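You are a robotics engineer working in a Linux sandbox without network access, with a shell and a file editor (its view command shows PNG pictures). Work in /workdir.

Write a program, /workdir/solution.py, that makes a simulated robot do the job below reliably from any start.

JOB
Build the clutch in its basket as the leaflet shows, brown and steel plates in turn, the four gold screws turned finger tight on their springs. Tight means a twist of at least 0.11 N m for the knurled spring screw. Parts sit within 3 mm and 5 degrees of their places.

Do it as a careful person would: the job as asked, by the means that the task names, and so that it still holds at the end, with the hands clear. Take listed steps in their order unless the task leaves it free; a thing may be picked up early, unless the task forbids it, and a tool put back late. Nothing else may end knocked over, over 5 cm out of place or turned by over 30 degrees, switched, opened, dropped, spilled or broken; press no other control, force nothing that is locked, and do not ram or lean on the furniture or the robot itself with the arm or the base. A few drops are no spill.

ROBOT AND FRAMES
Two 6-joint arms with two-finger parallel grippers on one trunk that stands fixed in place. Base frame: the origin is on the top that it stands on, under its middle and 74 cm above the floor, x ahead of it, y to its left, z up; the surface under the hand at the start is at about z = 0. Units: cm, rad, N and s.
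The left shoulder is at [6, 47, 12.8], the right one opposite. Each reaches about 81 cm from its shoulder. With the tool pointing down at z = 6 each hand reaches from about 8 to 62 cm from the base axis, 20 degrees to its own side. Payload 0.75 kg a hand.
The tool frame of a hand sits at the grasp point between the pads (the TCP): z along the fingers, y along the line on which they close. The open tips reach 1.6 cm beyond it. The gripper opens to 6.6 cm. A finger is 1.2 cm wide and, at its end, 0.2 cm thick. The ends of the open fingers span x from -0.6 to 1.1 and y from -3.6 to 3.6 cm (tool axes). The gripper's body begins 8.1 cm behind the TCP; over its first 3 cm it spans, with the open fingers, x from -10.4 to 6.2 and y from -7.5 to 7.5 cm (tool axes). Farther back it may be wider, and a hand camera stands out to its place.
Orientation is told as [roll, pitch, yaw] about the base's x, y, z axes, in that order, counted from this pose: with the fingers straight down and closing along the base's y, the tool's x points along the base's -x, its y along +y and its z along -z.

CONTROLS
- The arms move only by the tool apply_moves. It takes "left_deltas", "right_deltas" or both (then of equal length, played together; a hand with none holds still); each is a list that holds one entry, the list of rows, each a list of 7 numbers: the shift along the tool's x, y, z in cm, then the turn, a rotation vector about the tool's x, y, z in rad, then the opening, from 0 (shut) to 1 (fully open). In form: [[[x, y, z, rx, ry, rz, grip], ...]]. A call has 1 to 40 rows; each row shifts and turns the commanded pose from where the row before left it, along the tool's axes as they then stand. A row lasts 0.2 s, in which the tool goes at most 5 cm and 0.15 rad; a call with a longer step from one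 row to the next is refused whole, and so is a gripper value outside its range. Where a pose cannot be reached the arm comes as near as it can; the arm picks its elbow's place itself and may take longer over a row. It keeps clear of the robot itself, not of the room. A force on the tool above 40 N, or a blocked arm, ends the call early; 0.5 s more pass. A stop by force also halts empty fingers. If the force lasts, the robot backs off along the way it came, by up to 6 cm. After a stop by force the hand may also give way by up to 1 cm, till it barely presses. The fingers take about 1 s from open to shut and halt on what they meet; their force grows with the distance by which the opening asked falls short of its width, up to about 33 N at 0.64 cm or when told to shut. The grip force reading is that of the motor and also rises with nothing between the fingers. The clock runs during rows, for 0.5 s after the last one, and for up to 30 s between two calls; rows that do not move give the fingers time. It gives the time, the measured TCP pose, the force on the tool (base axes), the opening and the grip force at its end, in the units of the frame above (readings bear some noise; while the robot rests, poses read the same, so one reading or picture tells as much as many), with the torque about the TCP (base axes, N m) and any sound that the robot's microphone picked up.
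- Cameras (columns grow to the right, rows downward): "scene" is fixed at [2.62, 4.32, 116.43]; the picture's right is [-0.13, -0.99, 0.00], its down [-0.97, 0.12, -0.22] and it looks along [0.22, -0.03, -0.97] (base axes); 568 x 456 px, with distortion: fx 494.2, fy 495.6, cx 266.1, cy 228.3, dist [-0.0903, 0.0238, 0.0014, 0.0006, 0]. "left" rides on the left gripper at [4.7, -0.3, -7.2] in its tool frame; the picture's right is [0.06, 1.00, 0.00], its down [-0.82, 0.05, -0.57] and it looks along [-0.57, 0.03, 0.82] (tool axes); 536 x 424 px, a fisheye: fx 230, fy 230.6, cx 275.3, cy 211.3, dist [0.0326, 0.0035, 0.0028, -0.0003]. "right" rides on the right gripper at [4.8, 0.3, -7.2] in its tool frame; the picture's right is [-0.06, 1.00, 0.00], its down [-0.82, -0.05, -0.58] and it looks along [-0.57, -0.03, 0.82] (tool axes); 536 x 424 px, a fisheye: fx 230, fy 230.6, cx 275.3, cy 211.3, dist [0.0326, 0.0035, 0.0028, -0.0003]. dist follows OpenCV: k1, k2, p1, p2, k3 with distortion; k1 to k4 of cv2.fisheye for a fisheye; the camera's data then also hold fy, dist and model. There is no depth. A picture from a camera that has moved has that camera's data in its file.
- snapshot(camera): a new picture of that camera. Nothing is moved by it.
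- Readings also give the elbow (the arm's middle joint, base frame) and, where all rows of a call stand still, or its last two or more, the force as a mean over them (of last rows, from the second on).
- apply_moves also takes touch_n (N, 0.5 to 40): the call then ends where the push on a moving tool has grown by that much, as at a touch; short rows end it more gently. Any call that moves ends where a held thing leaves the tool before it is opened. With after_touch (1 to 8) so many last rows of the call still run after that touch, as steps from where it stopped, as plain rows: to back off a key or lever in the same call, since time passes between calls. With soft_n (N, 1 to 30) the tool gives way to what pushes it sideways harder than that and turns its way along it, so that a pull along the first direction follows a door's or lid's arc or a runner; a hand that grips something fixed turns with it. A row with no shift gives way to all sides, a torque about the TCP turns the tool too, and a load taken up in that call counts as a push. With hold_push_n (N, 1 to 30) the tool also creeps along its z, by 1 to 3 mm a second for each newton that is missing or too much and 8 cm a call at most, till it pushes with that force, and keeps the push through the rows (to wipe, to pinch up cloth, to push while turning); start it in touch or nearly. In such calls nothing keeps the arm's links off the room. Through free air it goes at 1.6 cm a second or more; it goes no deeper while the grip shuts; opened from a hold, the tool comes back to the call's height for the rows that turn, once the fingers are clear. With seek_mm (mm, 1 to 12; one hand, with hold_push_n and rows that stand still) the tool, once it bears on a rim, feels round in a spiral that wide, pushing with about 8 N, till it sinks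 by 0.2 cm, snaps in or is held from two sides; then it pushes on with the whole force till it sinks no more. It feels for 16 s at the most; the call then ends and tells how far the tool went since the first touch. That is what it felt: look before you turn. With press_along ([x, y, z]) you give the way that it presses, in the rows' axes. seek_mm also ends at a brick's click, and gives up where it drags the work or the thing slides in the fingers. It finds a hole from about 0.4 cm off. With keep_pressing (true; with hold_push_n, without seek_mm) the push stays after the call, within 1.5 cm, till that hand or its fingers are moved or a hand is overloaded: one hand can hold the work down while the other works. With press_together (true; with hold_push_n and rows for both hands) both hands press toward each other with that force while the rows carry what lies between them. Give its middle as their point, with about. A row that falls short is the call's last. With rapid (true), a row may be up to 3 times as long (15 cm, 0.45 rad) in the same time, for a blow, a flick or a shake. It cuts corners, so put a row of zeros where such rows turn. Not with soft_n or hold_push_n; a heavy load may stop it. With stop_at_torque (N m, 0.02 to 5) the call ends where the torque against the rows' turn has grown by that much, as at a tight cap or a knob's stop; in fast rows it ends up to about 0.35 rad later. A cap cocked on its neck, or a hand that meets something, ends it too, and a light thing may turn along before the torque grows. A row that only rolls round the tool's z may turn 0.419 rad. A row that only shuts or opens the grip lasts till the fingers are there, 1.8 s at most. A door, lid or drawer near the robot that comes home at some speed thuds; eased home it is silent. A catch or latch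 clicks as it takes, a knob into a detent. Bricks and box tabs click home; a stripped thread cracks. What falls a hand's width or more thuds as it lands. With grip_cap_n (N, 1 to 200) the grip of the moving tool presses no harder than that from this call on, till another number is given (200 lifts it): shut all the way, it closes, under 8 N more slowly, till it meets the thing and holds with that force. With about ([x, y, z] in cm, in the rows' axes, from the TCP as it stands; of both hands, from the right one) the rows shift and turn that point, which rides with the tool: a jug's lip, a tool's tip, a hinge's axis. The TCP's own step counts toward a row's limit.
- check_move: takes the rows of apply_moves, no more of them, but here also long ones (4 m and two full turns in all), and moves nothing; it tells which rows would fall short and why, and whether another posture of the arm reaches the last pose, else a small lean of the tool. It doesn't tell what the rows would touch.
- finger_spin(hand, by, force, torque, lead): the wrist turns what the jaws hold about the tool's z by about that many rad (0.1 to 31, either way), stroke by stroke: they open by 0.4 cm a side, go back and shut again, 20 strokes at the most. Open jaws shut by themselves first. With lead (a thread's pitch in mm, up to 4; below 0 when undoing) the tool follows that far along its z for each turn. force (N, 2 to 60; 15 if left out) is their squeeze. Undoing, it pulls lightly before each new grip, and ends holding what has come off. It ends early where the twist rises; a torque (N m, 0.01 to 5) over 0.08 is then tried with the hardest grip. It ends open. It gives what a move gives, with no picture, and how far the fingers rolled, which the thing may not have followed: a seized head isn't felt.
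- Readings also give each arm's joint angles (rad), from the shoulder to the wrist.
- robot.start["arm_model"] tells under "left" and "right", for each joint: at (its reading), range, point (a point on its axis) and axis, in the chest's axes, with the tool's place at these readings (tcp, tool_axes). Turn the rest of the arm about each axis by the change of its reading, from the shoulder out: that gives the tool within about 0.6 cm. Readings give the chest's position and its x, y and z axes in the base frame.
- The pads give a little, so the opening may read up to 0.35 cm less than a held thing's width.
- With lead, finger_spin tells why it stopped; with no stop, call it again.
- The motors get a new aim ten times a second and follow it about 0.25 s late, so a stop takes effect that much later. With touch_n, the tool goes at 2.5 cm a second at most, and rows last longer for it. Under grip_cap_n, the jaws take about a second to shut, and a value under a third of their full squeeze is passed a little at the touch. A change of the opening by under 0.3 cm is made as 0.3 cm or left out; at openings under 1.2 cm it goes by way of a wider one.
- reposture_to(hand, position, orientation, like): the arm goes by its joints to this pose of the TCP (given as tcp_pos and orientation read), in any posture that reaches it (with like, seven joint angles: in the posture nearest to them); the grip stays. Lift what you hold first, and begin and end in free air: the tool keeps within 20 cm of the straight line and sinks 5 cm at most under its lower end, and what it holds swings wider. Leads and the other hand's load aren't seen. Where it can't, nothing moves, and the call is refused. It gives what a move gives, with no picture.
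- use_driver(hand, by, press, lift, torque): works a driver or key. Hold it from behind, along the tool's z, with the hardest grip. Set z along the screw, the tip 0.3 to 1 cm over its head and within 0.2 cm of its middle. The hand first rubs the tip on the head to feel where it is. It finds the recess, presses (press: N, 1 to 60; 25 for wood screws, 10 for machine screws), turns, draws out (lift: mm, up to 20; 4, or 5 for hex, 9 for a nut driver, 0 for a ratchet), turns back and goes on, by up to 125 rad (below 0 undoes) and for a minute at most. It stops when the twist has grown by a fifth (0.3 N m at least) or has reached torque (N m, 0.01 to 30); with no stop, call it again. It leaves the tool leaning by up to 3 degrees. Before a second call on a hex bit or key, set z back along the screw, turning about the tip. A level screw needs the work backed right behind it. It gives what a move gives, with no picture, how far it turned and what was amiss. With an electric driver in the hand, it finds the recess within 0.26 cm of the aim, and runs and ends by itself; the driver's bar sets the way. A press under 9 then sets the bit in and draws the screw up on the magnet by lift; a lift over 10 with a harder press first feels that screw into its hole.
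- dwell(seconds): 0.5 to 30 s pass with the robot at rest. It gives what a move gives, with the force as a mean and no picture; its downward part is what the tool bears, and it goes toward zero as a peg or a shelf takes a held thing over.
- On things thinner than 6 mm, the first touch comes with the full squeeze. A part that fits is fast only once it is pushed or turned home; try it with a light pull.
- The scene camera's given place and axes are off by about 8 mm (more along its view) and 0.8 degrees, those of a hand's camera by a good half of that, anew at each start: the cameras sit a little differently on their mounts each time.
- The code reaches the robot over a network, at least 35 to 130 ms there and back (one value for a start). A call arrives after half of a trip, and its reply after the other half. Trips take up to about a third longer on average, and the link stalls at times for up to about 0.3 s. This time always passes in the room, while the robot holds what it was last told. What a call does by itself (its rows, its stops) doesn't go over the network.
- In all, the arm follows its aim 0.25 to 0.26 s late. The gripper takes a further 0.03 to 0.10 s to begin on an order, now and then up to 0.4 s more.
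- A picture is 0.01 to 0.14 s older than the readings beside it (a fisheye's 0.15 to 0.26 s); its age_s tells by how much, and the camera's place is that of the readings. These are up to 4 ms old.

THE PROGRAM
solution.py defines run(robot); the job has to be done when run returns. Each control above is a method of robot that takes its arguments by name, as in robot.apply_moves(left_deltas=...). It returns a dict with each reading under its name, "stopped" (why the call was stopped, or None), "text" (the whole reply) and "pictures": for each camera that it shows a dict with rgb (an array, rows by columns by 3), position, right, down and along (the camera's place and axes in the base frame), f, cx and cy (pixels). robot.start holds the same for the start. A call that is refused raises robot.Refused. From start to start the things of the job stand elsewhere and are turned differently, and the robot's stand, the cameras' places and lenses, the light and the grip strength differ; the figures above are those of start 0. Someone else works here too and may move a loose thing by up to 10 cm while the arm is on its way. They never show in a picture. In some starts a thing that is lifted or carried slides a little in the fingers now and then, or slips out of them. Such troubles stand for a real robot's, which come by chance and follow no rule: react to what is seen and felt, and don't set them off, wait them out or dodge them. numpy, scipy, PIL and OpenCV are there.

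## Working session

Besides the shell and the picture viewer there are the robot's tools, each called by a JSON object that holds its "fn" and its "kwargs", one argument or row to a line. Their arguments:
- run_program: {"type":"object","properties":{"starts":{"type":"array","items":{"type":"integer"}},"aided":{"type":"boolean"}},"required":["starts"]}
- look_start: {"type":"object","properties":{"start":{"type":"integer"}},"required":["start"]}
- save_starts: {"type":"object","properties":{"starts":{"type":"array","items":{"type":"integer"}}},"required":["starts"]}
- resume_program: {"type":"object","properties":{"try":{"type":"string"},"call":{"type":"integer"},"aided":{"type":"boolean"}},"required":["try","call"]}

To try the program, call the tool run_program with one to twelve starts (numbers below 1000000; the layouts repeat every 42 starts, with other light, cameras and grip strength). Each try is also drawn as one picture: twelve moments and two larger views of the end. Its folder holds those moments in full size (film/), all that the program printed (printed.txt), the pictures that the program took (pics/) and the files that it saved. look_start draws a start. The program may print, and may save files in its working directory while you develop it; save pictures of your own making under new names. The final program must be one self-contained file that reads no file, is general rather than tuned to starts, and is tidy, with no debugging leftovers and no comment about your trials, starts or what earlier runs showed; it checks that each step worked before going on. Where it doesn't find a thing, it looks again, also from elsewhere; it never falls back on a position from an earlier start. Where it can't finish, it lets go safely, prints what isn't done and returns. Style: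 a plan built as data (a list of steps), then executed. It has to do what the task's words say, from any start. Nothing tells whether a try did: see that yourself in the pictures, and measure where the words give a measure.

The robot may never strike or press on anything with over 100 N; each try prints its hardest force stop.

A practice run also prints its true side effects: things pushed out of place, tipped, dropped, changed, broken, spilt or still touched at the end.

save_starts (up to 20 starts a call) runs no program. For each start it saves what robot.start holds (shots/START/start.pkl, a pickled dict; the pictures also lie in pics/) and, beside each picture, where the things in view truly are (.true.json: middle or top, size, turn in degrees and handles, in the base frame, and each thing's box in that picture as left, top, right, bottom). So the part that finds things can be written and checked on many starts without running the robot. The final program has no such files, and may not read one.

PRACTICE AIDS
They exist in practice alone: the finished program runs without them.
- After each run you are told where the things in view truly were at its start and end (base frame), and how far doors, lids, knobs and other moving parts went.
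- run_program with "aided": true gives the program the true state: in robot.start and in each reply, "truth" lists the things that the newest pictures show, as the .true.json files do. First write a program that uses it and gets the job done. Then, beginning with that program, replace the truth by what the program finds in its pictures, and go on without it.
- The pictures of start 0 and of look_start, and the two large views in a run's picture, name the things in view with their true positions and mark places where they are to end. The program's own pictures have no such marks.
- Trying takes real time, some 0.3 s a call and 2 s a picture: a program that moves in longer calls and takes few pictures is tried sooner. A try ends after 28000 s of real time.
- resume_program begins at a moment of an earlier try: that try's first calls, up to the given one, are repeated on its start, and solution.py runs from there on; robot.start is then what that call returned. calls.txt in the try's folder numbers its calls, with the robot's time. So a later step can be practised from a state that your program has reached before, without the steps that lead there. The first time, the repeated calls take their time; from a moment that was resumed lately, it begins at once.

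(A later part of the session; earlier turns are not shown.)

```bash
cd /workdir; cat src/55_lookout.py src/60_planning.py
```

```text
# ---------------------------------------------------------------- looking about

class Lookout(Rig):
    """Finds out where the arms truly are and what lies where."""

    def __init__(self, robot, parts):
        super().__init__(robot, parts)
        self.setbacks = 0

    def noise(self):
        """Added to costs, so that after a setback another way is tried."""
        return 0.7 * min(self.setbacks, 4) * self.dice.random()

    def use(self, arm):
        self.park(self.other(arm))

    def free_postures(self, arm, poses, room):
        postures = [arm.solve(pose) for pose in poses if arm.strain(pose) < 2.5]
        return [angles for angles, gap in zip(postures, self.room_at(arm, postures)) if gap > room] if postures else []

    def look_from(self, arm, angles):
        self.travel(arm, arm.tool_at(angles))
        return arm.look()

    def first_views(self):
        yield [arm.view_from(self.robot.start["pictures"][arm.side]) for arm in self.arms]
        for arm in self.arms:
            self.use(arm)
            for place in lattice((32, 24), np.sign(arm.shoulder[1]) * np.array([0, -10, 12]), [0]).reshape(-1, 3):
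                poses = [arm.look_pose(place, arm.bearing(place), slant, 34) for slant in (0.3, 0.5, 0.7)]
                yield [self.look_from(arm, angles) for angles in self.free_postures(arm, poses, 2)[:1]]

    def find_the_clutch(self):
        self.world.keep_out(11, 48)
        for views in self.first_views():
            fits = [fit for view in views for fit in find_clutch(view)]
            if fits:
                pose = max(fits, key=lambda fit: fit.support).pose
                self.world.clutch = Thing(CLUTCH, shift(*pose[:2, 3], 0) @ yawed(heading(pose)))
                self.world.keep_out(8, pose[0, 3] + 20)
                return
        raise Trouble("the clutch basket is nowhere to be seen")

    def calibrate(self, arm, clutch_known):
        """Look at the clutch from all sides, and learn the arm's errors from where it appears."""
        clutch = self.world.clutch
        middle = carry(clutch.pose, 3 * Z)
        poses = [arm.look_pose(middle, arm.bearing(middle) + turn, slant, distance, aside) for slant in (0.2, 0.45, 0, 0.75, -0.3)
                 for turn in both_ways(0.8, 1.6, 2.5) for distance in (28, 24) for aside in both_ways(0.3)]
        postures = self.free_postures(arm, poses, 4.5)
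        views, sightings = [], []
        for angles in varied(postures, 8) + varied(postures[1::2], 8):
            view = self.look_from(arm, angles)
            fit = fit_clutch_roughly(view, clutch.pose)
            if fit.support > 0.68 and fit.count > 200 and abs(difference(clutch.pose, fit.pose)[5]) < 0.4:
                views.append(view)
                sightings.append(Sighting.of(view, fit))
                clutch.pose, misfit = calibrate(arm, sightings, clutch.pose, clutch_known)
                if len(sightings) >= 8 and misfit < 1.5:
                    break
        else:
            if len(sightings) < 5 or misfit > 3:
                raise Trouble(f"the {arm.side} camera does not show the clutch well enough")
        for view in views:
            view.tool, view.pose = arm.tool_at(view.angles), arm.tool_at(view.angles) @ arm.mount
        arm.white = white_balance(views, clutch)
        if not clutch_known:
            clutch.pose = max((clutch.pose, clutch.pose @ yawed(np.pi / 2)),
                              key=lambda pose: fit_edges(views, outline_of(CLUTCH), pose, [0.1] * 3 + [0.005] * 3, (2, 1.5)).support)

    def survey(self, arm):
        """Pictures that show the arm's part of the table, each place from several sides."""
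        cells = lattice(np.arange(1, 72, 3), np.arange(-63, 64, 3), [1]).reshape(-1, 3)
        own, foreign = (np.hypot(*(cells - each.shoulder)[:, :2].T) for each in (arm, self.other(arm)))
        cells = cells[(own > 11) & (own < 70) & (own < foreign + 8)]
        inward = -np.sign(arm.shoulder[1])
        poses = [frame(hand_axes(inward * bearing + turn, slant), arm.shoulder * [1, 1, 0] + rot(inward * bearing * Z) @ [reach, 0, height])
                 for bearing in np.arange(-0.7, 1.5, 0.3) for reach, height in ((18, 22), (28, 22), (38, 22), (47, 19), (42, 32))
                 for turn in both_ways(0.9, 1.8) for slant in (0.15, 0.5)]
        postures = self.free_postures(arm, poses, 3)
        eye, worth = arm.look(), []
        for angles in postures:
            eye.tool, eye.pose = arm.tool_at(angles), arm.tool_at(angles) @ arm.mount
            distance = np.linalg.norm(cells - eye.eye, axis=1)
            worth.append(eye.sees(cells) * ramp(distance, 52, 32) * ramp(eye.eye[2] / distance, 0.45, 0.7))
        lack, chosen = np.full(len(cells), 2.6), []
        while len(chosen) < 11:
            gains = np.minimum(worth, lack) @ lack
            gains[chosen] = 0
            if gains.max() < 0.04 * len(cells):
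                break
            chosen.append(int(gains.argmax()))
            lack = np.maximum(lack - worth[chosen[-1]], 0)
        return [self.look_from(arm, angles) for angles in varied([postures[k] for k in chosen], len(chosen))]

    def close_views(self, thing, arm=None, count=2, distance=None):
        """Pictures of a thing from close by and from different sides."""
        arm = arm or min(self.arms, key=lambda arm: arm.range_to(thing.core))
        self.use(arm)
        near = distance or (17 if isinstance(thing.shape, SmallPart) else 23)
        options = []
        for turn, slant, farther in lattice(np.linspace(-np.pi, np.pi, 12, endpoint=False), (0.15, 0.4, 0.65, 0.9), (0, 4, 9)).reshape(-1, 3):
            pose = arm.look_pose(thing.core, arm.bearing(thing.core) + turn, slant, near + farther)
            cost = arm.strain(pose) + 0.2 * farther + 2 * abs(slant - 0.4) + 0.2 * abs(turn) + self.noise()
            if np.isfinite(cost):
                options.append((cost, arm.solve(pose), (pose @ arm.mount)[:3, 3]))
        rooms = self.room_at(arm, [angles for _, angles, _ in options]) if options else []
        options = [(cost + 6 * np.mean(~unhidden(eye, thing.rims, self.world.besides(thing))), angles, unit(eye - thing.core))
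                   for (cost, angles, eye), room in zip(options, rooms) if room > 2.5]
        views = []
        while options and len(views) < count:
            _, angles, side = min(options, key=lambda option: option[0])
            views.append(self.look_from(arm, angles))
            options = [(cost + 12 * max(0, 0.6 - np.linalg.norm(other - side)), later, other) for cost, later, other in options if later is not angles]
        if not views:
            raise Trouble(f"the {thing.shape.name} cannot be looked at")
        return views

    def note_parts(self, views, low, high, parts):
        """Add to the loose things those missing parts that the pictures show."""
        world = self.world
        charts = [Chart(views, low, high, z) for z in (1.3, 0.3, 2.2)]
        for part in parts:
            world.loose += find_parts(views, part, charts, world.things, world.missing(part), world.mirages[part])

    def look_over(self):
        """Calibrate both arms and find everything on the table."""
        world, views = self.world, []
        for arm in self.arms:
            arm.feel_friction()
        self.find_the_clutch()
        for rank, arm in enumerate(sorted(self.arms, key=lambda arm: arm.range_to(world.clutch.pose[:3, 3]))):
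            self.use(arm)
            self.calibrate(arm, rank > 0)
            views += self.survey(arm)
        for shape, z in ((LEAFLET, 0.3), (REST, 1.3), (RACK, 2.2)):
            world.fixtures += find_fixtures(views, shape, Chart(views, *TABLE, z), world.standing)
        if any(thing.shape is LEAFLET for thing in world.fixtures):
            world.forbidden.pop()
        self.note_parts(views, *TABLE, PARTS)

    def search(self, part):
        """Look the whole table over again for a part."""
        views = []
        for arm in self.arms:
            self.use(arm)
            views += self.survey(arm)
        self.note_parts(views, *TABLE, [part])
        self.world.mirages[part].clear()

    def search_near(self, part, place):
        """Look for a part that has gone from a place."""
        views = self.close_views(Thing(part, frame(at=place * [1, 1, 0])), count=4, distance=30)
        self.note_parts(views, place[:2] - 15, place[:2] + 15, [part])

    def examine(self, thing):
        """Measure a loose thing's pose from close by; tells whether it is still there."""
        others = self.world.besides(thing)
        pose, score = locate(self.close_views(thing), thing.shape, thing.pose, others)
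        if score > 0.55 - 0.03 * self.setbacks and not is_taken(Thing(thing.shape, pose), others):
            thing.pose = pose
            return True
        self.world.loose.remove(thing)
        self.world.mirages[thing.shape].append(frame(at=thing.core))
        self.search_near(thing.shape, thing.core)
        return False
# ---------------------------------------------------------------- choosing grips and routes

APPROACH, LET_GO, HOVER, OVER_ALL, STROKE = 3.5, 0.7, 0.5, 11.2, 5.2


@dataclass(eq=False)
class Insert:
    """Put a part in: its origin's place in the clutch, the height at which it meets its guide, heights to let go at."""
    name: str
    part: Part
    seat: tuple
    entry: float
    releases: tuple
    play: float
    slant: float = 0.95
    slack: float = 0.3

    def at(self, z):
        return shift(*self.seat[:2], z)

    @property
    def over(self):
        return OVER_ALL - self.part.lowest(np.eye(4))


@dataclass(eq=False)
class Tighten:
    """Turn the screw on a post down to a height, until it takes more than a twist."""
    name: str
    post: tuple
    tight: float
    twist: float

    def at(self, z):
        return shift(*self.post, z)


@dataclass
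class Take:
    arm: Arm
    grip: Grip
    pose: np.ndarray
    opening: float


def cheapest(options, surcharge, most=np.inf):
    """Of (cost, choice) pairs, the best once surcharge(choice), a costly (cost, result), is added."""
    best = (np.inf, None)
    for count, (cost, choice) in enumerate(sorted(options, key=lambda option: option[0])):
        if cost + 0.25 >= best[0] or count >= most:
            break
        more, result = surcharge(choice)
        if cost + more < best[0]:
            best = (cost + more, result)
    return best


def slope(tool):
    return np.pi - lean(tool)


def backed(tool, by):
    return tool @ shift(0, 0, -by)


class Planner(Lookout):
    """Each method gives the cost of the best way and that way; the cost is infinite where there is none."""

    def crowding(self, arm, tool, opening, skip=None, on_table=False, wanted=0.6):
        """What it costs that the hand comes near to things."""
        angles = arm.solve(tool)
        if angles is None:
            return np.inf
        balls = (fingers(opening) + HAND_BODY).moved(tool) + Balls.at(arm.linkage.forearm(angles), 5.5).moved(arm.foot)
        gaps = self.world.gaps(balls, skip).min(1)[int(on_table):]
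        return np.inf if gaps.min() < wanted / 15 else 3 * np.sum(ramp(gaps, wanted, 0) ** 2)

    def awkwardness(self, arm, tool, steepest=1.0):
        return arm.strain(tool) + 2 * slope(tool) ** 2 + self.noise() if slope(tool) < steepest else np.inf

    def placing(self, arm, step, grip_pose, width, turns=None):
        """The turn of the part in its seat, and the height at which to let go."""
        def tool(turn, z):
            return self.world.clutch.pose @ step.at(z) @ turn @ grip_pose

        def surcharge(turn):
            way_down = arm.strain(tool(turn, step.over)) / 3 + self.crowding(arm, tool(turn, step.entry + 1.5), width)
            heights = [(way_down + 0.7 * k, z) for k, z in enumerate(step.releases)]
            return cheapest(heights, lambda z: (self.crowding(arm, tool(turn, z), width + LET_GO), (turn, z)))

        return cheapest([(self.awkwardness(arm, tool(turn, step.entry), step.slant), turn) for turn in turns or step.part.symmetries], surcharge)

    def taking(self, thing, onward):
        """How to pick a thing up; onward(arm, grip) is the cost of what is to follow."""
        onward = cache(onward)

        def surcharge(take):
            tool = thing.pose @ take.pose

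            def nearness(opening):
                costs = (self.crowding(take.arm, backed(tool, back), opening, thing, take.grip.on_table) / (1 + back) for back in (0, 1.2, APPROACH))
                return sum(costs), replace(take, opening=opening)

            if take.grip.on_table and carry(tool, TIP)[2] > 0.25:
                return np.inf, None
            cost, best = cheapest([(cost, take.grip.width + gap) for cost, gap in ((0, 1.6), (0.8, 1.0), (3, 0.6))], nearness)
            return (cost + onward(take.arm, take.grip) if best else cost), best

        arms = [arm for arm in self.arms if arm.range_to(thing.core) < 80]
        takes = [Take(arm, grip, turn @ grip.pose, 0) for arm in arms for grip in thing.shape.grips for turn in thing.shape.symmetries]
        return cheapest([(take.grip.cost + self.awkwardness(take.arm, thing.pose @ take.pose), take) for take in takes], surcharge)

    def final_grips(self, arm, step):
        """The best grips with which an arm can put the part in."""
        grips = sorted((grip for grip in step.part.grips if grip.upper), key=lambda grip: grip.cost)
        costs = ((grip.cost + self.placing(arm, step, grip.pose, grip.width)[0], grip) for grip in grips)
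        return sorted(islice((entry for entry in costs if entry[0] < np.inf), 5), key=lambda entry: entry[0])[:2]

    def meeting(self, giver, grip_pose, width, final_grips):
        """Where the giver is to hold out the part, and how the other arm takes it."""
        taker, holding = self.other(giver), (fingers(width + 1) + HAND_BODY).moved(grip_pose)
        takes = []
        for (cost, grip), turn in product(final_grips, np.arange(8) * np.pi / 4):
            pose = yawed(turn + np.arctan2(-grip_pose[0, 1], grip_pose[1, 1])) @ grip.pose
            hand = fingers(grip.width + 1.8) + HAND_BODY
            gap = min(np.min(holding.distance(hand.moved(backed(pose, back)).centres) - hand.radii) for back in (0, 2))
            if gap > 0.3:
                takes.append((cost + 2 * ramp(gap, 1.0, 0.3), Take(taker, grip, pose, grip.width + 1.8)))

        def room(arm, tool, opening):
            return self.crowding(arm, tool, opening, wanted=6) + self.crowding(arm, backed(tool, 6), opening, wanted=6)

        def surcharge(pose):
            cost, take = cheapest([(cost + taker.strain(pose @ take.pose), take) for cost, take in takes],
                                  lambda take: (room(taker, pose @ take.pose, take.opening), take), 3)
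            return cost + room(giver, pose @ grip_pose, width) if take else cost, (pose, take)

        toward = np.sign(taker.shoulder[1]) * np.pi / 2
        turns = [rot((toward + turn) * Z) @ rot((np.pi / 2 - rise) * Y) @ rot(roll * Z)
                 for turn in both_ways(0.4, 0.8) for rise in (0, 0.5, 1.0) for roll in np.arange(8) * np.pi / 4] if takes else []
        poses = [frame(turn, place) for turn in turns for place in lattice((20, 30, 40), (-10, 0, 10), (17, 24)).reshape(-1, 3)]
        least = min((cost for cost, _ in takes), default=0)
        cost, way = cheapest([(giver.strain(pose @ grip_pose) + 0.06 * pose[2, 3] + (apart(pose, self.world.clutch.pose) < 8) + least + self.noise(), pose)
                              for pose in poses], surcharge, 150)
        return cost - least, way

    def direct(self, step, thing):
        return self.taking(thing, lambda arm, grip: self.placing(arm, step, grip.pose, grip.width)[0] if grip.upper else np.inf)

    def hand_to_hand(self, step, thing):
        if not isinstance(thing.shape, SmallPart):
            return np.inf, None
        final_grips = {arm: self.final_grips(self.other(arm), step) for arm in self.arms}
        onward = {arm: min((cost for cost, _ in grips), default=np.inf) for arm, grips in final_grips.items()}
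        return self.taking(thing, lambda arm, grip: np.inf if grip.upper else onward[arm])

    def layings(self, arm, part, grip_pose, width, skip=None):
        """Free places on the table for a held part, the handiest for both arms first."""
        spots = lattice(np.arange(9, 54, 3), np.arange(-42, 43, 3), [0.8]).reshape(-1, 3)
        free = self.world.gaps(Balls.at(spots, part.solids[0].radius + 2), skip)[1:].min(0)
        options = []
        for rank, stance in enumerate(part.stances):
            posture = min((frame(rot(stance * Y)) @ turn for turn in part.symmetries), key=lambda posture: slope(posture @ grip_pose))
            posture = frame(at=-carry(posture, part.core) * [1, 1, 0] - part.lowest(posture) * Z) @ posture
            if slope(posture @ grip_pose) < 0.95:
                options += [(0.15 * max(each.range_to(spot) for each in self.arms) + 3 * rank + ramp(room, 2, 0) + self.noise(), spot, posture)
                            for spot, room in zip(spots, free) if room > 0]
        used = []
        for _, spot, posture in sorted(options, key=lambda option: option[0]):
            if all(np.linalg.norm(spot - earlier) > 5 for earlier in used):
                poses = [shift(*spot[:2], 0) @ yawed(turn) @ posture for turn in np.arange(12) * np.pi / 6]
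                cost, pose = cheapest([(self.awkwardness(arm, pose @ grip_pose), pose) for pose in poses], lambda pose: (
                    sum(self.crowding(arm, backed(shift(0, 0, 0.2) @ pose @ grip_pose, back), width + 1.4, skip, True, 1.5) for back in (0, APPROACH)), pose))
                if cost < 8:
                    used.append(spot)
                    yield pose

    def laying(self, arm, step, grip_pose, width, skip=None):
        """A place on the table from which the part can go on to its seat."""
        for pose in islice(self.layings(arm, step.part, grip_pose, width, skip), 6):
            thing = Thing(step.part, pose)
            if self.direct(step, thing)[0] < 16 or self.hand_to_hand(step, thing)[0] < 16:
                return pose
        return None

    def by_the_table(self, step, thing):
        return self.taking(thing, lambda arm, grip: np.inf if self.laying(arm, step, grip.pose, grip.width, thing) is None else 0.0)

    def route(self, step, thing):
        """The cost, the kind of route and how to pick the thing up."""
        best = (np.inf, None, None)
        for kind, toll in ((self.direct, 0), (self.hand_to_hand, 8), (self.by_the_table, 14)):
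            if toll + 2 < best[0]:
                cost, take = kind(step, thing)
                best = min(best, (cost + toll, kind, take), key=lambda way: way[0])
        return best
```

```bash
cd /workdir; cat dev/xl.py dev/xr.py dev/t6.py dev/xbase.py dev/xexp.py dev/lib.py dev/build.py; cat src/21_hand.py src/40_calibration.py
```

```text
# ---- dev logging hooks
import os,traceback,copy
LOG=open('log.txt','w',buffering=1);META=[];CUR={}
def log(*a): print(f'[{len(REC.log)+CUR.get("off",0)} v{len(META)-1}]',*a,file=LOG)
def hook(cls,name,after=None,before=None):
    f=getattr(cls,name)
    def g(s,*a,**k):
        pre=before(s,*a,**k) if before else None
        r=f(s,*a,**k)
        if after: after(s,r,pre,*a,**k)
        return r
    setattr(cls,name,g)
def s6(d): return '('+' '.join(f'{x:.1f}' for x in d[:3]*10)+' mm|'+' '.join(f'{x:.1f}' for x in np.degrees(d[3:]))+')'
def TW():
    B=CUR['B'];c=B.world.clutch.pose;c=c@yawed(wrapped(heading(c),np.pi/2)-heading(c))
    if 'O' not in CUR:
        import json;s=int(os.getcwd().split('start')[-1].split('/')[0].split('_')[0])%42;T={}
        for cam in['scene','left','right']:
            for t in json.load(open(f'/workdir/shots/{s}/pics/000_{cam}.true.json'))['things']: T[t['name'],tuple(t['centre'])]=t
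        br=[t['centre'] for t in T.values() if 'brown' in t['name']];CUR['O']=shift(-min(t[0] for t in br)-4.5,19-min(t[1] for t in br),0)
    return c@CUR['O']
def vs_truth(part,pose):
    T=truths(part) if REC.truth else []
    if not T: return ''
    m=HEIGHT[part]/2*Z;W=TW();t=min(T,key=lambda t:np.linalg.norm(carry(W,t['centre'])-carry(pose,m)))
    return f"truth err {np.round((carry(pose,m)-carry(W,t['centre']))*10,1)} tilt {t['tilt']}/{np.degrees(lean(pose)):.0f} yaw {t['yaw']:.0f}"
def _view(s,v,pre,pic):
    B=CUR.get('B')
    META.append(dict(call=len(REC.log)-1,side=s.side,pose=v.pose,tool=v.tool,angles=v.angles,white=s.white,opening=s.opening,held=s.held,load=s.load and s.load.shape.name,truth=REC.truth,
        things=B and [(getattr(t.shape,'name',type(t.shape).__name__),t.pose.copy(),t in B.world.built) for t in B.world.things]));v.index=len(META)-1
hook(Arm,'view_from',_view)
FITS=[]
_fe=fit_edges
def fit_edges(*a,**k):
    f=_fe(*a,**k);FITS.append(f);del FITS[:-40];return f
_rf=refit
RF=[]
def refit(view,thing,*a):
    f=_rf(view,thing,*a);RF.append(f);META[view.index].setdefault('fits',[]).append((thing.shape.name,thing.pose,f.pose,f.support));return f
_lo=locate
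def locate(views,part,guess,others,doubt=1.5,finely=True):
    r=_lo(views,part,guess,others,doubt,finely)
    if finely: log('locate',part.name,np.round(carry(r[0],part.core),1),'score %.2f'%r[1],vs_truth(part,r[0]));META[-1]['located']=(part.name,r[0])
    return r
def clr(*a,**k): RF.clear()
def sups(): return (' '.join(f'{f.support:.2f}' for f in RF) if len(RF)<9 else f'[{len(RF)}] max {max(f.support for f in RF):.2f}')+f' n{RF[0].count}'
hook(Lookout,'note_parts',lambda s,r,p,*a:log('loose',[(t.shape.name[:6],*np.round(t.core,1).tolist()) for t in s.world.loose],'fixtures',[type(t.shape).__name__ for t in s.world.fixtures[3:]]))
hook(Handler,'spot',lambda s,r,p,arm,t,d:log('spot',s6(difference(p,t.pose)),sups(),vs_truth(t.shape,t.pose)),lambda s,arm,t,d:(clr(),t.pose)[1])
hook(Handler,'grasp',lambda s,r,p,t,k:log('grasp',k.arm.side,'w',k.arm.opening,'of',round(k.grip.width,2),'miss',s6(difference(t.pose@k.pose,k.arm.tool))))
hook(Handler,'check_hold',lambda s,r,p,arm,v:log('hold',s6(difference(inverse(p)@frame(at=PAD),inverse(arm.held)@frame(at=PAD))),'w',arm.opening,sups(),vs_truth(arm.load.shape,arm.tool@arm.held)),lambda s,arm,v:(clr(),arm.held)[1])
hook(Handler,'pick',None,lambda s,t,k:log('PICK',t.shape.name,k.arm.side,np.round(t.core,1),'slope %.2f'%slope(t.pose@k.pose),'upper',k.grip.upper,'table',k.grip.on_table,'open',round(k.opening,1)))
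hook(Handler,'hand_over',None,lambda s,g,p,k:log('HAND OVER at',np.round(p[:3,3]),'axis',np.round(p[:3,2],1)))
hook(Handler,'put_down',None,lambda s,a,p:log('PUT DOWN at',np.round(p[:3,3],1),'lean %.2f'%lean(p)))
def _sc(s,r,p,v,*m):
    META[v.index]['clutch']=r;CUR['c']=r;a=[a for a in s.arms if a.load]
    log(' clutch',s6(difference(s.world.clutch.pose,r)),'%.2f n%d'%(FITS[-1].support,FITS[-1].count),*(['part at',s6(difference(r@CUR['step'].at(0)@CUR['turn'],a[0].tool@a[0].held))] if a else []))
hook(Fitter,'sight_clutch',_sc)
hook(Fitter,'insert',None,lambda s,a,st,turn:(CUR.update(turn=turn),log('INSERT',a.side,'slope %.2f'%slope(st.at(0)@turn@inverse(a.held)))))
hook(Fitter,'lower',lambda s,r,*a:log('lowered',r))
hook(Fitter,'settled',lambda s,r,p,v,st,turn:log('settled',r is not None and s6(difference(st.at(st.seat[2])@turn,r)),sups(),r is not None and vs_truth(st.part,s.world.clutch.pose@r)),clr)
hook(Arm,'press',lambda s,r,p,*a,**k:log('press',s6(difference(p,s.tool)),s.reply['text'][:260].replace('\n',' ')),lambda s,*a,**k:s.tool)
hook(Arm,'roll',lambda s,r,p,by,ab:log('roll',by,'torque %.3f'%r,'w',s.opening,'q6 %.2f'%s.angles[5],'moved',np.round((carry(s.tool,TIP)-p)*10,1),s.reply.get('sound') or ''),lambda s,*a:carry(s.tool,TIP))
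hook(Planner,'route',lambda s,r,p,*a:log('route',round(r[0],1),r[1] and r[1].__name__))
def _co(s,step):
    CUR['step']=step;n=len(REC.log)+CUR.get('off',0);log('=====',step.name,'t',REC.t,'cpu',round(_time.process_time()))
    save_state(f'state{PLAN.index(step):02d}_{n}.pkl',s)
hook(Builder,'carry_out',None,_co)
_T=Trouble.__init__
def _ti(s,m): _T(s,m);log('TROUBLE',m,'in',[f.name for f in traceback.extract_stack()[-6:-1]],sups() if RF else '')
Trouble.__init__=_ti
_bi=Builder.__init__
def _b(s,*a): _bi(s,*a);CUR['B']=s
Builder.__init__=_b
_run0=run
def run(robot):
    try:
        if RESUME:
            f,last=RESUME;f=__import__('glob').glob(f'/workdir/runs/{f}*')[0];B=CUR['B']=load_state(f,robot);k=int(f.split('state')[1][:2]);CUR['off']=int(f.split('_')[-1][:-4])
            for a in B.arms: a.note(robot.start)
            try:
                for step in PLAN[k:last]: B.carry_out(step)
            except Trouble as t: print('STOP',t)
            B.clear_hands()
        else: _run0(robot)
    finally:
        pickle.dump(META,open('meta.pkl','wb'));log('END t',REC.t);print('t',REC.t)
RESUME=('022_start0/state11',19)
def run(robot):
    rng=np.random.default_rng(1);out={}
    for side in('left','right'):
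        a=Arm(robot,side);sg=np.sign(a.shoulder[1]);D=out[side]=[]
        def sync(q):
            p=a.linkage.tool(q);t0=a.reply['t']
            r=robot.reposture_to(hand=side,position=[float(x) for x in p[:3,3]],orientation=[float(x) for x in Rotation.from_matrix(p[:3,:3]@DOWN).as_euler('xyz')],like=[float(x) for x in np.insert(q,2,0)])
            a.note(r);a.aim=q.copy();print(side,'sync lag',np.round(1000*(q-a.angles),1),'dt %.1f'%(r['t']-t0),r['stopped'],[k for k in r if 'left' not in k and 'right' not in k])
        sync(a.angles+[0,-.02,0,0,0,0])
        for k in range(18):
            while True:
                b=-sg*rng.uniform(-.3,.8);r=rng.uniform(18,58);p=a.shoulder*[1,1,0]+rot(b*Z)@[r,0,rng.uniform(15,26)]
                pose=frame(hand_axes(b+rng.uniform(-2.5,2.5),rng.uniform(-.4,1.0)*(k%2)),p)
                if p[0]<44 and p[1]*sg>8 and a.strain(pose)<2: break
            q=a.solve(pose)
            if k==9: sync(q)
            a.play(a.spaced(a.aim,q,4))
            for s in(1,-1,1):
                g=q+.03*s;a.play([a.aim+(g-a.aim)*x for x in(.4,.7,.9,1)]);D.append((a.aim.copy(),a.angles.copy(),s,a.reading('force'),a.reading('torque')))
        a.play(a.spaced(a.aim,a.solve(frame(hand_axes(0),a.shoulder*[1,1,0]+[22,0,24])),4))
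    pickle.dump(out,open('lags.pkl','wb'))
from lib import *
def grav(L,q):
    links=[np.eye(4)]+L.links(q);el=carry(links[2],L.points[2]);wr=carry(links[3],L.points[4]);tcp=L.tool(q)[:3,3]
    def t(j,p): 
        a=links[j][:3,:3]@L.axes[j];return a@np.cross(p-carry(links[j],L.points[j]),-Z)
    return np.array([[t(j,el)*(j<2),t(j,wr)*(j<3),t(j,tcp)] for j in range(6)])
for d in sorted(glob.glob('/workdir/runs/024*')):
  start,_=ld(d+'/rec.pkl');O=ld(d+'/lags.pkl')
  chest=frame(squared_up(np.array(start["chest axes"],float).T),start["chest position"])
  for s,D in O.items():
    L=Linkage(start['arm_model'][s],chest);lag=np.array([a-q for a,q,*_ in D]).reshape(-1,3,6)*1000;q=np.array([x[1] for x in D])[1::3]
    sag=(lag[:,1]+lag[:,2])/2;fr=(lag[:,2]-lag[:,1])/2;G=np.array([grav(L,x) for x in q]);print(d[-7:],s)
    for j in range(6):
        g=G[:,j]@[.3,.5,.4]/30;A=np.c_[np.ones(len(g)),g];B=np.c_[np.ones(len(g)),abs(g)]
        if j in(0,5): A=B=A[:,:1]
        c=np.linalg.lstsq(A,sag[:,j],rcond=None)[0];f=np.linalg.lstsq(B,fr[:,j],rcond=None)[0]
        print('  j',j,'g',np.round([g.min(),g.max()],1),'sag',np.round(c,1),'res %.1f'%np.std(sag[:,j]-A@c),'fric',np.round(f,1),'res %.1f'%np.std(fr[:,j]-B@f),'repeat %.1f'%np.std(lag[:,2,j]-lag[:,0,j]))
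import pickle
VIEWS={}
def keep(name,v): VIEWS[name]=v; return v
def dump():
    pickle.dump({k:dict(v.__dict__,rgb=v.rgb.astype(np.float16),clear=v.clear>0,layers={}) for k,v in VIEWS.items()},open('views.pkl','wb'))
def truth_to_world(robot,clutch):
    br=[t['centre'] for t in robot.start['truth'] if 'brown' in t['name']]
    return clutch@shift(-min(t[0] for t in br)-4.5,19-min(t[1] for t in br),0)
class _P(pickle.Pickler):
    def persistent_id(s,o):
        if type(o).__name__ in('Recorder','Replay','Fake'): return ('robot',)
        if isinstance(o,type) and globals().get(o.__name__) is o and o.__module__==Arm.__module__: return ('g',o.__name__)
        if isinstance(o,Shape):
            for k,v in globals().items():
                if v is o: return ('g',k)
def save_state(name,obj):
    with open(name,'wb') as f: _P(f).dump(obj)
def load_state(name,robot):
    class U(pickle.Unpickler):
        def persistent_load(s,p): return robot if p[0]=='robot' else globals()[p[1]]
    return U(open(name,'rb')).load()
KIND={'brown':BROWN,'steel':STEEL,'press':PRESSURE_PLATE,'clutc':LIFTER,'green':SPRING,'knurl':SCREW}
HEIGHT={BROWN:.3,STEEL:.2,PRESSURE_PLATE:2.6,LIFTER:3.4,SPRING:2.4,SCREW:.25}
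def truths(kind,T=None): return [t for t in (T or REC.truth) if KIND.get(t['name'][:5]) is kind]
def tpose(t,W):
    k=KIND[t['name'][:5]];c=np.array(t['centre'],float)
    R=rot(np.radians(t['yaw'])*Z)@rot(np.radians(t['tilt'])*X)
    return W@frame(R,c)@shift(0,0,-HEIGHT[k]/2)
def six(d): return f"{d[:3]*10} mm {np.degrees(d[3:])} deg"
import glob,pickle,sys,json,time
sys.path.insert(0,'/workdir/dev')
from view import mont,ld
for _f in sorted(glob.glob('/workdir/src/*.py')): exec(compile(open(_f).read(),_f,'exec'),globals())
np.set_printoptions(precision=3,suppress=True,linewidth=160)
def read_tool(r,h): return frame(Rotation.from_euler('xyz',r[h+'_orientation']).as_matrix()@np.diag([-1.,1,-1]),r[h+'_tcp_pos'])
def read_cam(p): return frame(squared_up(np.array([p['right'],p['down'],p['along']]).T),p['position'])
def overlay(v,pts,sc=3,pad=12,gam=.8,cols=((0,255,0),(255,0,255),(0,255,255),(255,255,0))):
    im=cv2.resize((255*np.clip(v.rgb[:,:,::-1]/255.,0,1)**gam).astype(np.uint8),None,fx=sc,fy=sc,interpolation=cv2.INTER_CUBIC)
    if not isinstance(pts,list): pts=[pts]
    al=[]
    for k,P in enumerate(pts):
        if not len(P): continue
        uv=v.project(P);al.append(uv)
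        for p in (uv+.5)*sc-.5: cv2.circle(im,tuple(np.round(p).astype(int)),1,cols[k%len(cols)],-1)
    if pad is None or not al: return im[::-1,::-1]
    uv=np.vstack(al);a=np.maximum((uv.min(0)-pad)*sc,0).astype(int);b=((uv.max(0)+pad)*sc).astype(int)
    return im[a[1]:b[1],a[0]:b[0]][::-1,::-1]
def unpack(r):
    if isinstance(r,str): return r
    r=dict(r)
    if r.get('pictures'): r['pictures']={k:{**p,'rgb':cv2.imdecode(p['rgb'],-1)} for k,p in r['pictures'].items()}
    return r
class EndOfReplay(BaseException): pass
class Replay:
    class Refused(Exception): pass
    def __init__(s,d,stop=None):
        d=sorted(glob.glob(f'/workdir/runs/{d}*'))[0] if '/' not in d else d
        st,s.log=ld(d+'/rec.pkl'); s.start=unpack(st); s.i=0; s.stop=stop; s.truth=s.start.get('truth'); s.t=0; s.dir=d
    def __getattr__(s,name):
        def call(**kw):
            if s.i>=len(s.log) or s.i==s.stop: raise EndOfReplay()
            n,k,r=s.log[s.i]
            if n!=name or (k.keys()!=kw.keys()) or k.get('camera')!=kw.get('camera'): raise EndOfReplay(f'diverged at {s.i}: {n} vs {name}')
            s.i+=1
            if isinstance(r,str): raise s.Refused(r)
            s.t=r.get('t',s.t)
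            if r.get('truth'): s.truth=r['truth']
            return unpack(r)
        return call
def bgr(v,gam=.8): return (255*np.clip(v.rgb[::-1,::-1,::-1]/255.,0,1)**gam).astype(np.uint8)
def load_views(d):
    out={}
    for k,x in ld(sorted(glob.glob(f'/workdir/runs/{d}*'))[0]+'/views.pkl').items():
        v=View.__new__(View);v.__dict__.update(x);v.layers={};v.rgb=v.rgb.astype(np.float32);v.clear=v.field=v.clear.astype(np.float32);v.opening=0;out[k]=v
    return out
def ortho(v,x0,x1,y0,y1,z,res=.05,gam=.8):
    g=np.stack(np.meshgrid(np.arange(x1,x0,-res),np.arange(y1,y0,-res),[z],indexing='ij'),-1)[:,:,0]
    im=v.sample(v.rgb,v.project(g),cv2.INTER_CUBIC);return (255*np.clip(im[:,:,::-1]/255.,0,1)**gam).astype(np.uint8)
exec(open('/workdir/dev/xbase.py').read());exec(open('/workdir/dev/xexp.py').read())
NAMED={p.name:p for p in PARTS};NAMED.update(Clutch=CLUTCH,Rest=REST,Rack=RACK,Leaflet=LEAFLET)
class Run:
    def __init__(s,d):
        s.dir=sorted(glob.glob(f'/workdir/runs/{d}*'))[0];s.meta=ld(s.dir+'/meta.pkl');s.start,s.log=ld(s.dir+'/rec.pkl')
        from truth import things
        s.s=int(s.dir.split('start')[1].split('_')[0])%42;br=[t['centre'] for t in things(s.s) if 'brown' in t['name']]
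        c=[p for n,p,_ in s.meta[-1]['things'] if n=='Clutch'][0];s.clutch=c;c=c@yawed(wrapped(heading(c),np.pi/2)-heading(c));s.W=c@shift(-min(t[0] for t in br)-4.5,19-min(t[1] for t in br),0)
    def view(s,i):
        m=s.meta[i];r=s.log[m['call']][2] if m['call']>=0 and s.log[m['call']][0]=='snapshot' else s.start
        v=View(unpack(r)['pictures'][m['side']],m['pose'],m['white']);v.tool,v.angles=m['tool'],m['angles'];mask_hand(v,v.tool,m['opening']);v.m=m;v.index=i;return v
    def things(s,i,built=None): return [Thing(NAMED[n],p) for n,p,b in s.meta[i]['things'] if n in NAMED and built in(None,b)]
    def truth(s,i,part,near):
        T=truths(part,s.meta[i]['truth']);t=min(T,key=lambda t:np.linalg.norm(carry(s.W,t['centre'])-near));return carry(s.W,t['centre']),t
def pts(v,part,pose,others=()): return np.vstack([carry(pose,e.points) for e,_ in outline_of(part,others)(v,pose)])
def crop(v,centre,P,half=45,sc=4,gam=.7,mask=False):
    im=overlay(v,P,sc,None,gam)[::-1,::-1]
    if mask: im=im.copy();im[...,2][cv2.resize(v.clear,None,fx=sc,fy=sc)<.5]+=40
    c=(v.project(centre)*sc).astype(int);h=half*sc
    im=cv2.copyMakeBorder(np.ascontiguousarray(im),h,h,h,h,0);return im[c[1]:c[1]+2*h,c[0]:c[0]+2*h][::-1,::-1]
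import sys,glob
parts=[open(f).read().strip('\n') for f in sorted(glob.glob('/workdir/src/*.py'))]
args=sys.argv[1:]
if args!=['final']:
    parts+=[open(f'/workdir/dev/{a}.py').read() for a in args]+[open('/workdir/dev/rec.py').read()]
open('/workdir/solution.py','w').write('\n\n\n'.join(parts)+'\n')
compile(open('/workdir/solution.py').read(),'solution','exec')
# ---------------------------------------------------------------- the hand

FULL_OPENING = 6.6
TIP = np.array([0.32, 0.0, 1.61])
TIP_NEAR, TIP_FAR = np.array([0.81, 0, 1.615]), np.array([-0.167, 0, 1.6])
FINGER_FAR, FINGER_NEAR = np.array([-2.39, 0.614, -4.47]), np.array([1.345, 1.349, -1.07])
TIP_BACK = TIP_NEAR + 0.182 * Y
PAD = TIP - 0.35 * Z
DOWN = np.diag([-1.0, 1.0, -1.0])
FINGER_SECTIONS = np.array([  # z, least x, most x, inner y, outer y
    (-8.1, -2.8, 2.8, 0.0, 2.4), (-6.0, -2.8, 2.8, 0.7, 2.4), (-4.5, -2.5, 2.5, 0.6, 2.3),
    (-1.07, -1.15, 1.4, 0.27, 1.35), (1.61, -0.17, 0.81, 0.0, 0.2)])
HAND_BODY = (Balls.at(lattice((-1.3, 1.3), np.linspace(-6.4, 6.4, 6), (-9.2, -10.9)), 1.7)
             + Balls.at(lattice((-9.2, -6.6, -4.0), (-1.4, 1.4), (-11.3, -13.4)), 1.9)
             + Balls.at([(5.0, 0, -8.2), (4.6, 0, -10.5)], 2.0) + Balls.at([(0, 0, -14), (0, 0, -17), (0, 0, -20)], 4.5))


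def finger_points(heights, across):
    sections = np.transpose([np.interp(heights, FINGER_SECTIONS[:, 0], column) for column in FINGER_SECTIONS.T])
    return np.vstack([lattice(np.linspace(far, near, across), (inner, outer), [z]).reshape(-1, 3) for z, far, near, inner, outer in sections])


FINE_FINGER = finger_points((1.61, 1.25, 0.85, 0.4, -0.1, -0.6, -1.07, -1.8, -2.6, -3.5, -4.5, -5.5, -6.5, -7.5), 4)
ROUGH_FINGER = finger_points((1.61, 0.3, -1.07, -2.8, -4.5, -6.5), 2)


def fingers(opening, points=FINE_FINGER):
    one = points + opening / 2 * Y
    return Balls.at(np.vstack([one, one * [1, -1, 1]]))


def hand_axes(azimuth, slant=0.0):
    """The camera looks toward azimuth; with slant the fingers point that way too."""
    return rot(azimuth * Z) @ rot(-slant * Y) @ DOWN


def finger_edges(opening):
    edges = line(TIP_FAR, TIP_NEAR, 5, 0.2) + line(FINGER_FAR, TIP_FAR, 24, 0.06) + line(TIP_BACK, FINGER_NEAR, 12, 0.1)
    return edges.reversed().moved(shift(0, opening / 2, 0)).mirrored()


def mask_hand(view, tool, opening):
    """Mark the field of the lens, and the part of it that is clear of the fingers."""
    root = TIP_FAR + 1.5 * (FINGER_FAR - TIP_FAR)
    knuckle = TIP_BACK + 1.8 * (FINGER_NEAR - TIP_BACK)
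    corners = np.array([root, TIP_FAR, TIP_NEAR, TIP_BACK, knuckle, knuckle + [1.5, 0.5, 0], knuckle + [1.5, 40, 0], root + 40 * Y, root])
    border = np.vstack([np.linspace(a, b, 24) for a, b in zip(corners, corners[1:])]) + opening / 2 * Y
    clear = np.zeros(view.rgb.shape[:2], np.uint8)
    cv2.circle(clear, tuple(int(c) for c in view.middle), int(1.16 * view.focal[0]), 1, -1)
    clear[int(view.project(carry(tool, FINGER_FAR))[1]):] = 0
    view.tool, view.opening, view.field = tool, opening, clear.astype(np.float32)
    for side in (1, -1):
        cv2.fillPoly(clear, [np.rint(view.project(carry(tool, border * [1, side, 1]))).astype(np.int32)], 0)
    view.clear = cv2.erode(clear, cv2.getStructuringElement(cv2.MORPH_ELLIPSE, (7, 7)), borderValue=0).astype(np.float32)


def camera_mount(picture, reading, opening):
    """The camera's pose in the tool frame, from where the fingers lie in its picture."""
    axes = squared_up(np.array([picture["right"], picture["down"], picture["along"]], float).T)
    view = View(picture, inverse(reading) @ frame(axes, picture["position"]))
    edges = finger_edges(opening)
    out = edge_normals(view, edges)[2]
    shade = np.log(view.rgb.mean(2) + 10)
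    best, best_score = None, -np.inf
    steps = np.arange(-1.69, 1.7, 0.13)
    for z in steps:
        shifts = lattice(steps, steps, [z]).reshape(-1, 3)
        pixels = view.project(edges.points + shifts[:, None])
        score = np.clip(view.sample(shade, pixels + 2 * out) - view.sample(shade, pixels - 2 * out), -0.3, 0.5).mean(1)
        if score.max() > best_score:
            best, best_score = shifts[score.argmax()], score.max()
    fit = fit_edges([view], lambda *_: [(edges, darker_inside)], shift(*best), [0.5] * 3 + [0.006] * 3, (4, 2, 1.5, 1.5), np.eye(4))
    return inverse(fit.pose) @ view.pose
# ---------------------------------------------------------------- calibration on the clutch

def fit_clutch_roughly(view, guess):
    wide = [3, 3, 2, 0.08, 0.08, 0.15]
    on_base = fit_edges([view], outline_of(CLUTCH, groups=slice(1)), guess, wide, (36, 24, 14, 8, 4, 3)).pose
    fits = [fit_edges([view], outline_of(CLUTCH), pose, wide, (6, 4, 3, 2, 1.5)) for pose in (guess, on_base)]
    return max(fits, key=lambda fit: fit.support)


def find_clutch(view):
    """Try the model on every patch of blue."""
    blue = (blueness(view.rgb) > 0.12) & (view.clear > 0) & (view.rgb.max(2) > 30)
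    patches, count = ndimage.label(ndimage.binary_closing(ndimage.binary_opening(blue), iterations=4))
    fits = []
    for patch in np.argsort(-np.bincount(patches.ravel(), minlength=count + 1)[1:])[:4] + 1:
        places = view.at_height(np.argwhere(patches == patch)[:, ::-1], BASE_TOP)[:, :2]
        middle, _, degrees = cv2.minAreaRect(places.astype(np.float32))
        for turn in (0.0, wrapped(np.radians(degrees), np.pi / 2)):
            fits.append(fit_clutch_roughly(view, shift(*middle, 0) @ yawed(turn)))
    return [fit for fit in fits if fit.support > 0.6 and fit.count > 200 and lean(fit.pose) < 0.25]


def white_balance(views, clutch):
    """The gains that make the clutch's bare metal grey."""
    points = carry(clutch.pose, CLUTCH.bare_metal)
    colours = np.vstack([view.sample(view.rgb, view.project(points[in_sight(view, points, [clutch])])) for view in views])
    colours = colours[(colours.max(1) < 240) & (colours.min(1) > 40)]
    return np.median(colours[:, 1:2] / colours, 0)


@dataclass
class Sighting:
    """The clutch as one picture shows it, in the tool frame."""
    angles: np.ndarray
    pose: np.ndarray
    weight: np.ndarray

    @classmethod
    def of(cls, view, fit):
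        covariance = 4 * fit.covariance + np.diag(np.square([0.03] * 3 + [0.0015] * 3))
        return cls(view.angles, inverse(view.tool) @ fit.pose, np.linalg.inv(np.linalg.cholesky(covariance)))


def calibrate(arm, sightings, clutch, clutch_known):
    """Fit the arm's errors, and the clutch's place unless it is known, to the sightings."""
    sizes = arm.ERROR_SIZES if clutch_known else np.r_[arm.ERROR_SIZES[:6], 0.3, 0.3, arm.ERROR_SIZES[8:]]

    def placed(values):
        return clutch if clutch_known else shift(*values[18:20], 0) @ yawed(values[20])

    def misses(values):
        arm.set_errors(values[:18].copy())
        seen = [s.weight @ difference(s.pose, inverse(arm.tool_at(s.angles)) @ placed(values)) for s in sightings]
        return np.concatenate([*seen, values[:18] / sizes])

    first = arm.errors if clutch_known else np.r_[arm.errors, clutch[:2, 3], heading(clutch)]
    best = least_squares(misses, first, loss="soft_l1", f_scale=3.0, x_scale="jac", max_nfev=12).x
    return placed(best), np.sqrt(np.mean(misses(best)[:-18] ** 2))


def varied(postures, count):
    """The first posture and others that differ most from each other, in a handy order."""
    if not postures:
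        return []
    scaled = np.array(postures) * [3, 2, 1.5, 1.5, 1.5, 0.6]
    chosen = [0]
    while len(chosen) < min(count, len(postures)):
        chosen.append(int(np.linalg.norm(scaled[:, None] - scaled[chosen], axis=2).min(1).argmax()))
    ordered = [chosen.pop(0)]
    while chosen:
        ordered.append(min(chosen, key=lambda k: np.abs(postures[k] - postures[ordered[-1]]).max()))
        chosen.remove(ordered[-1])
    return [postures[k] for k in ordered]
```

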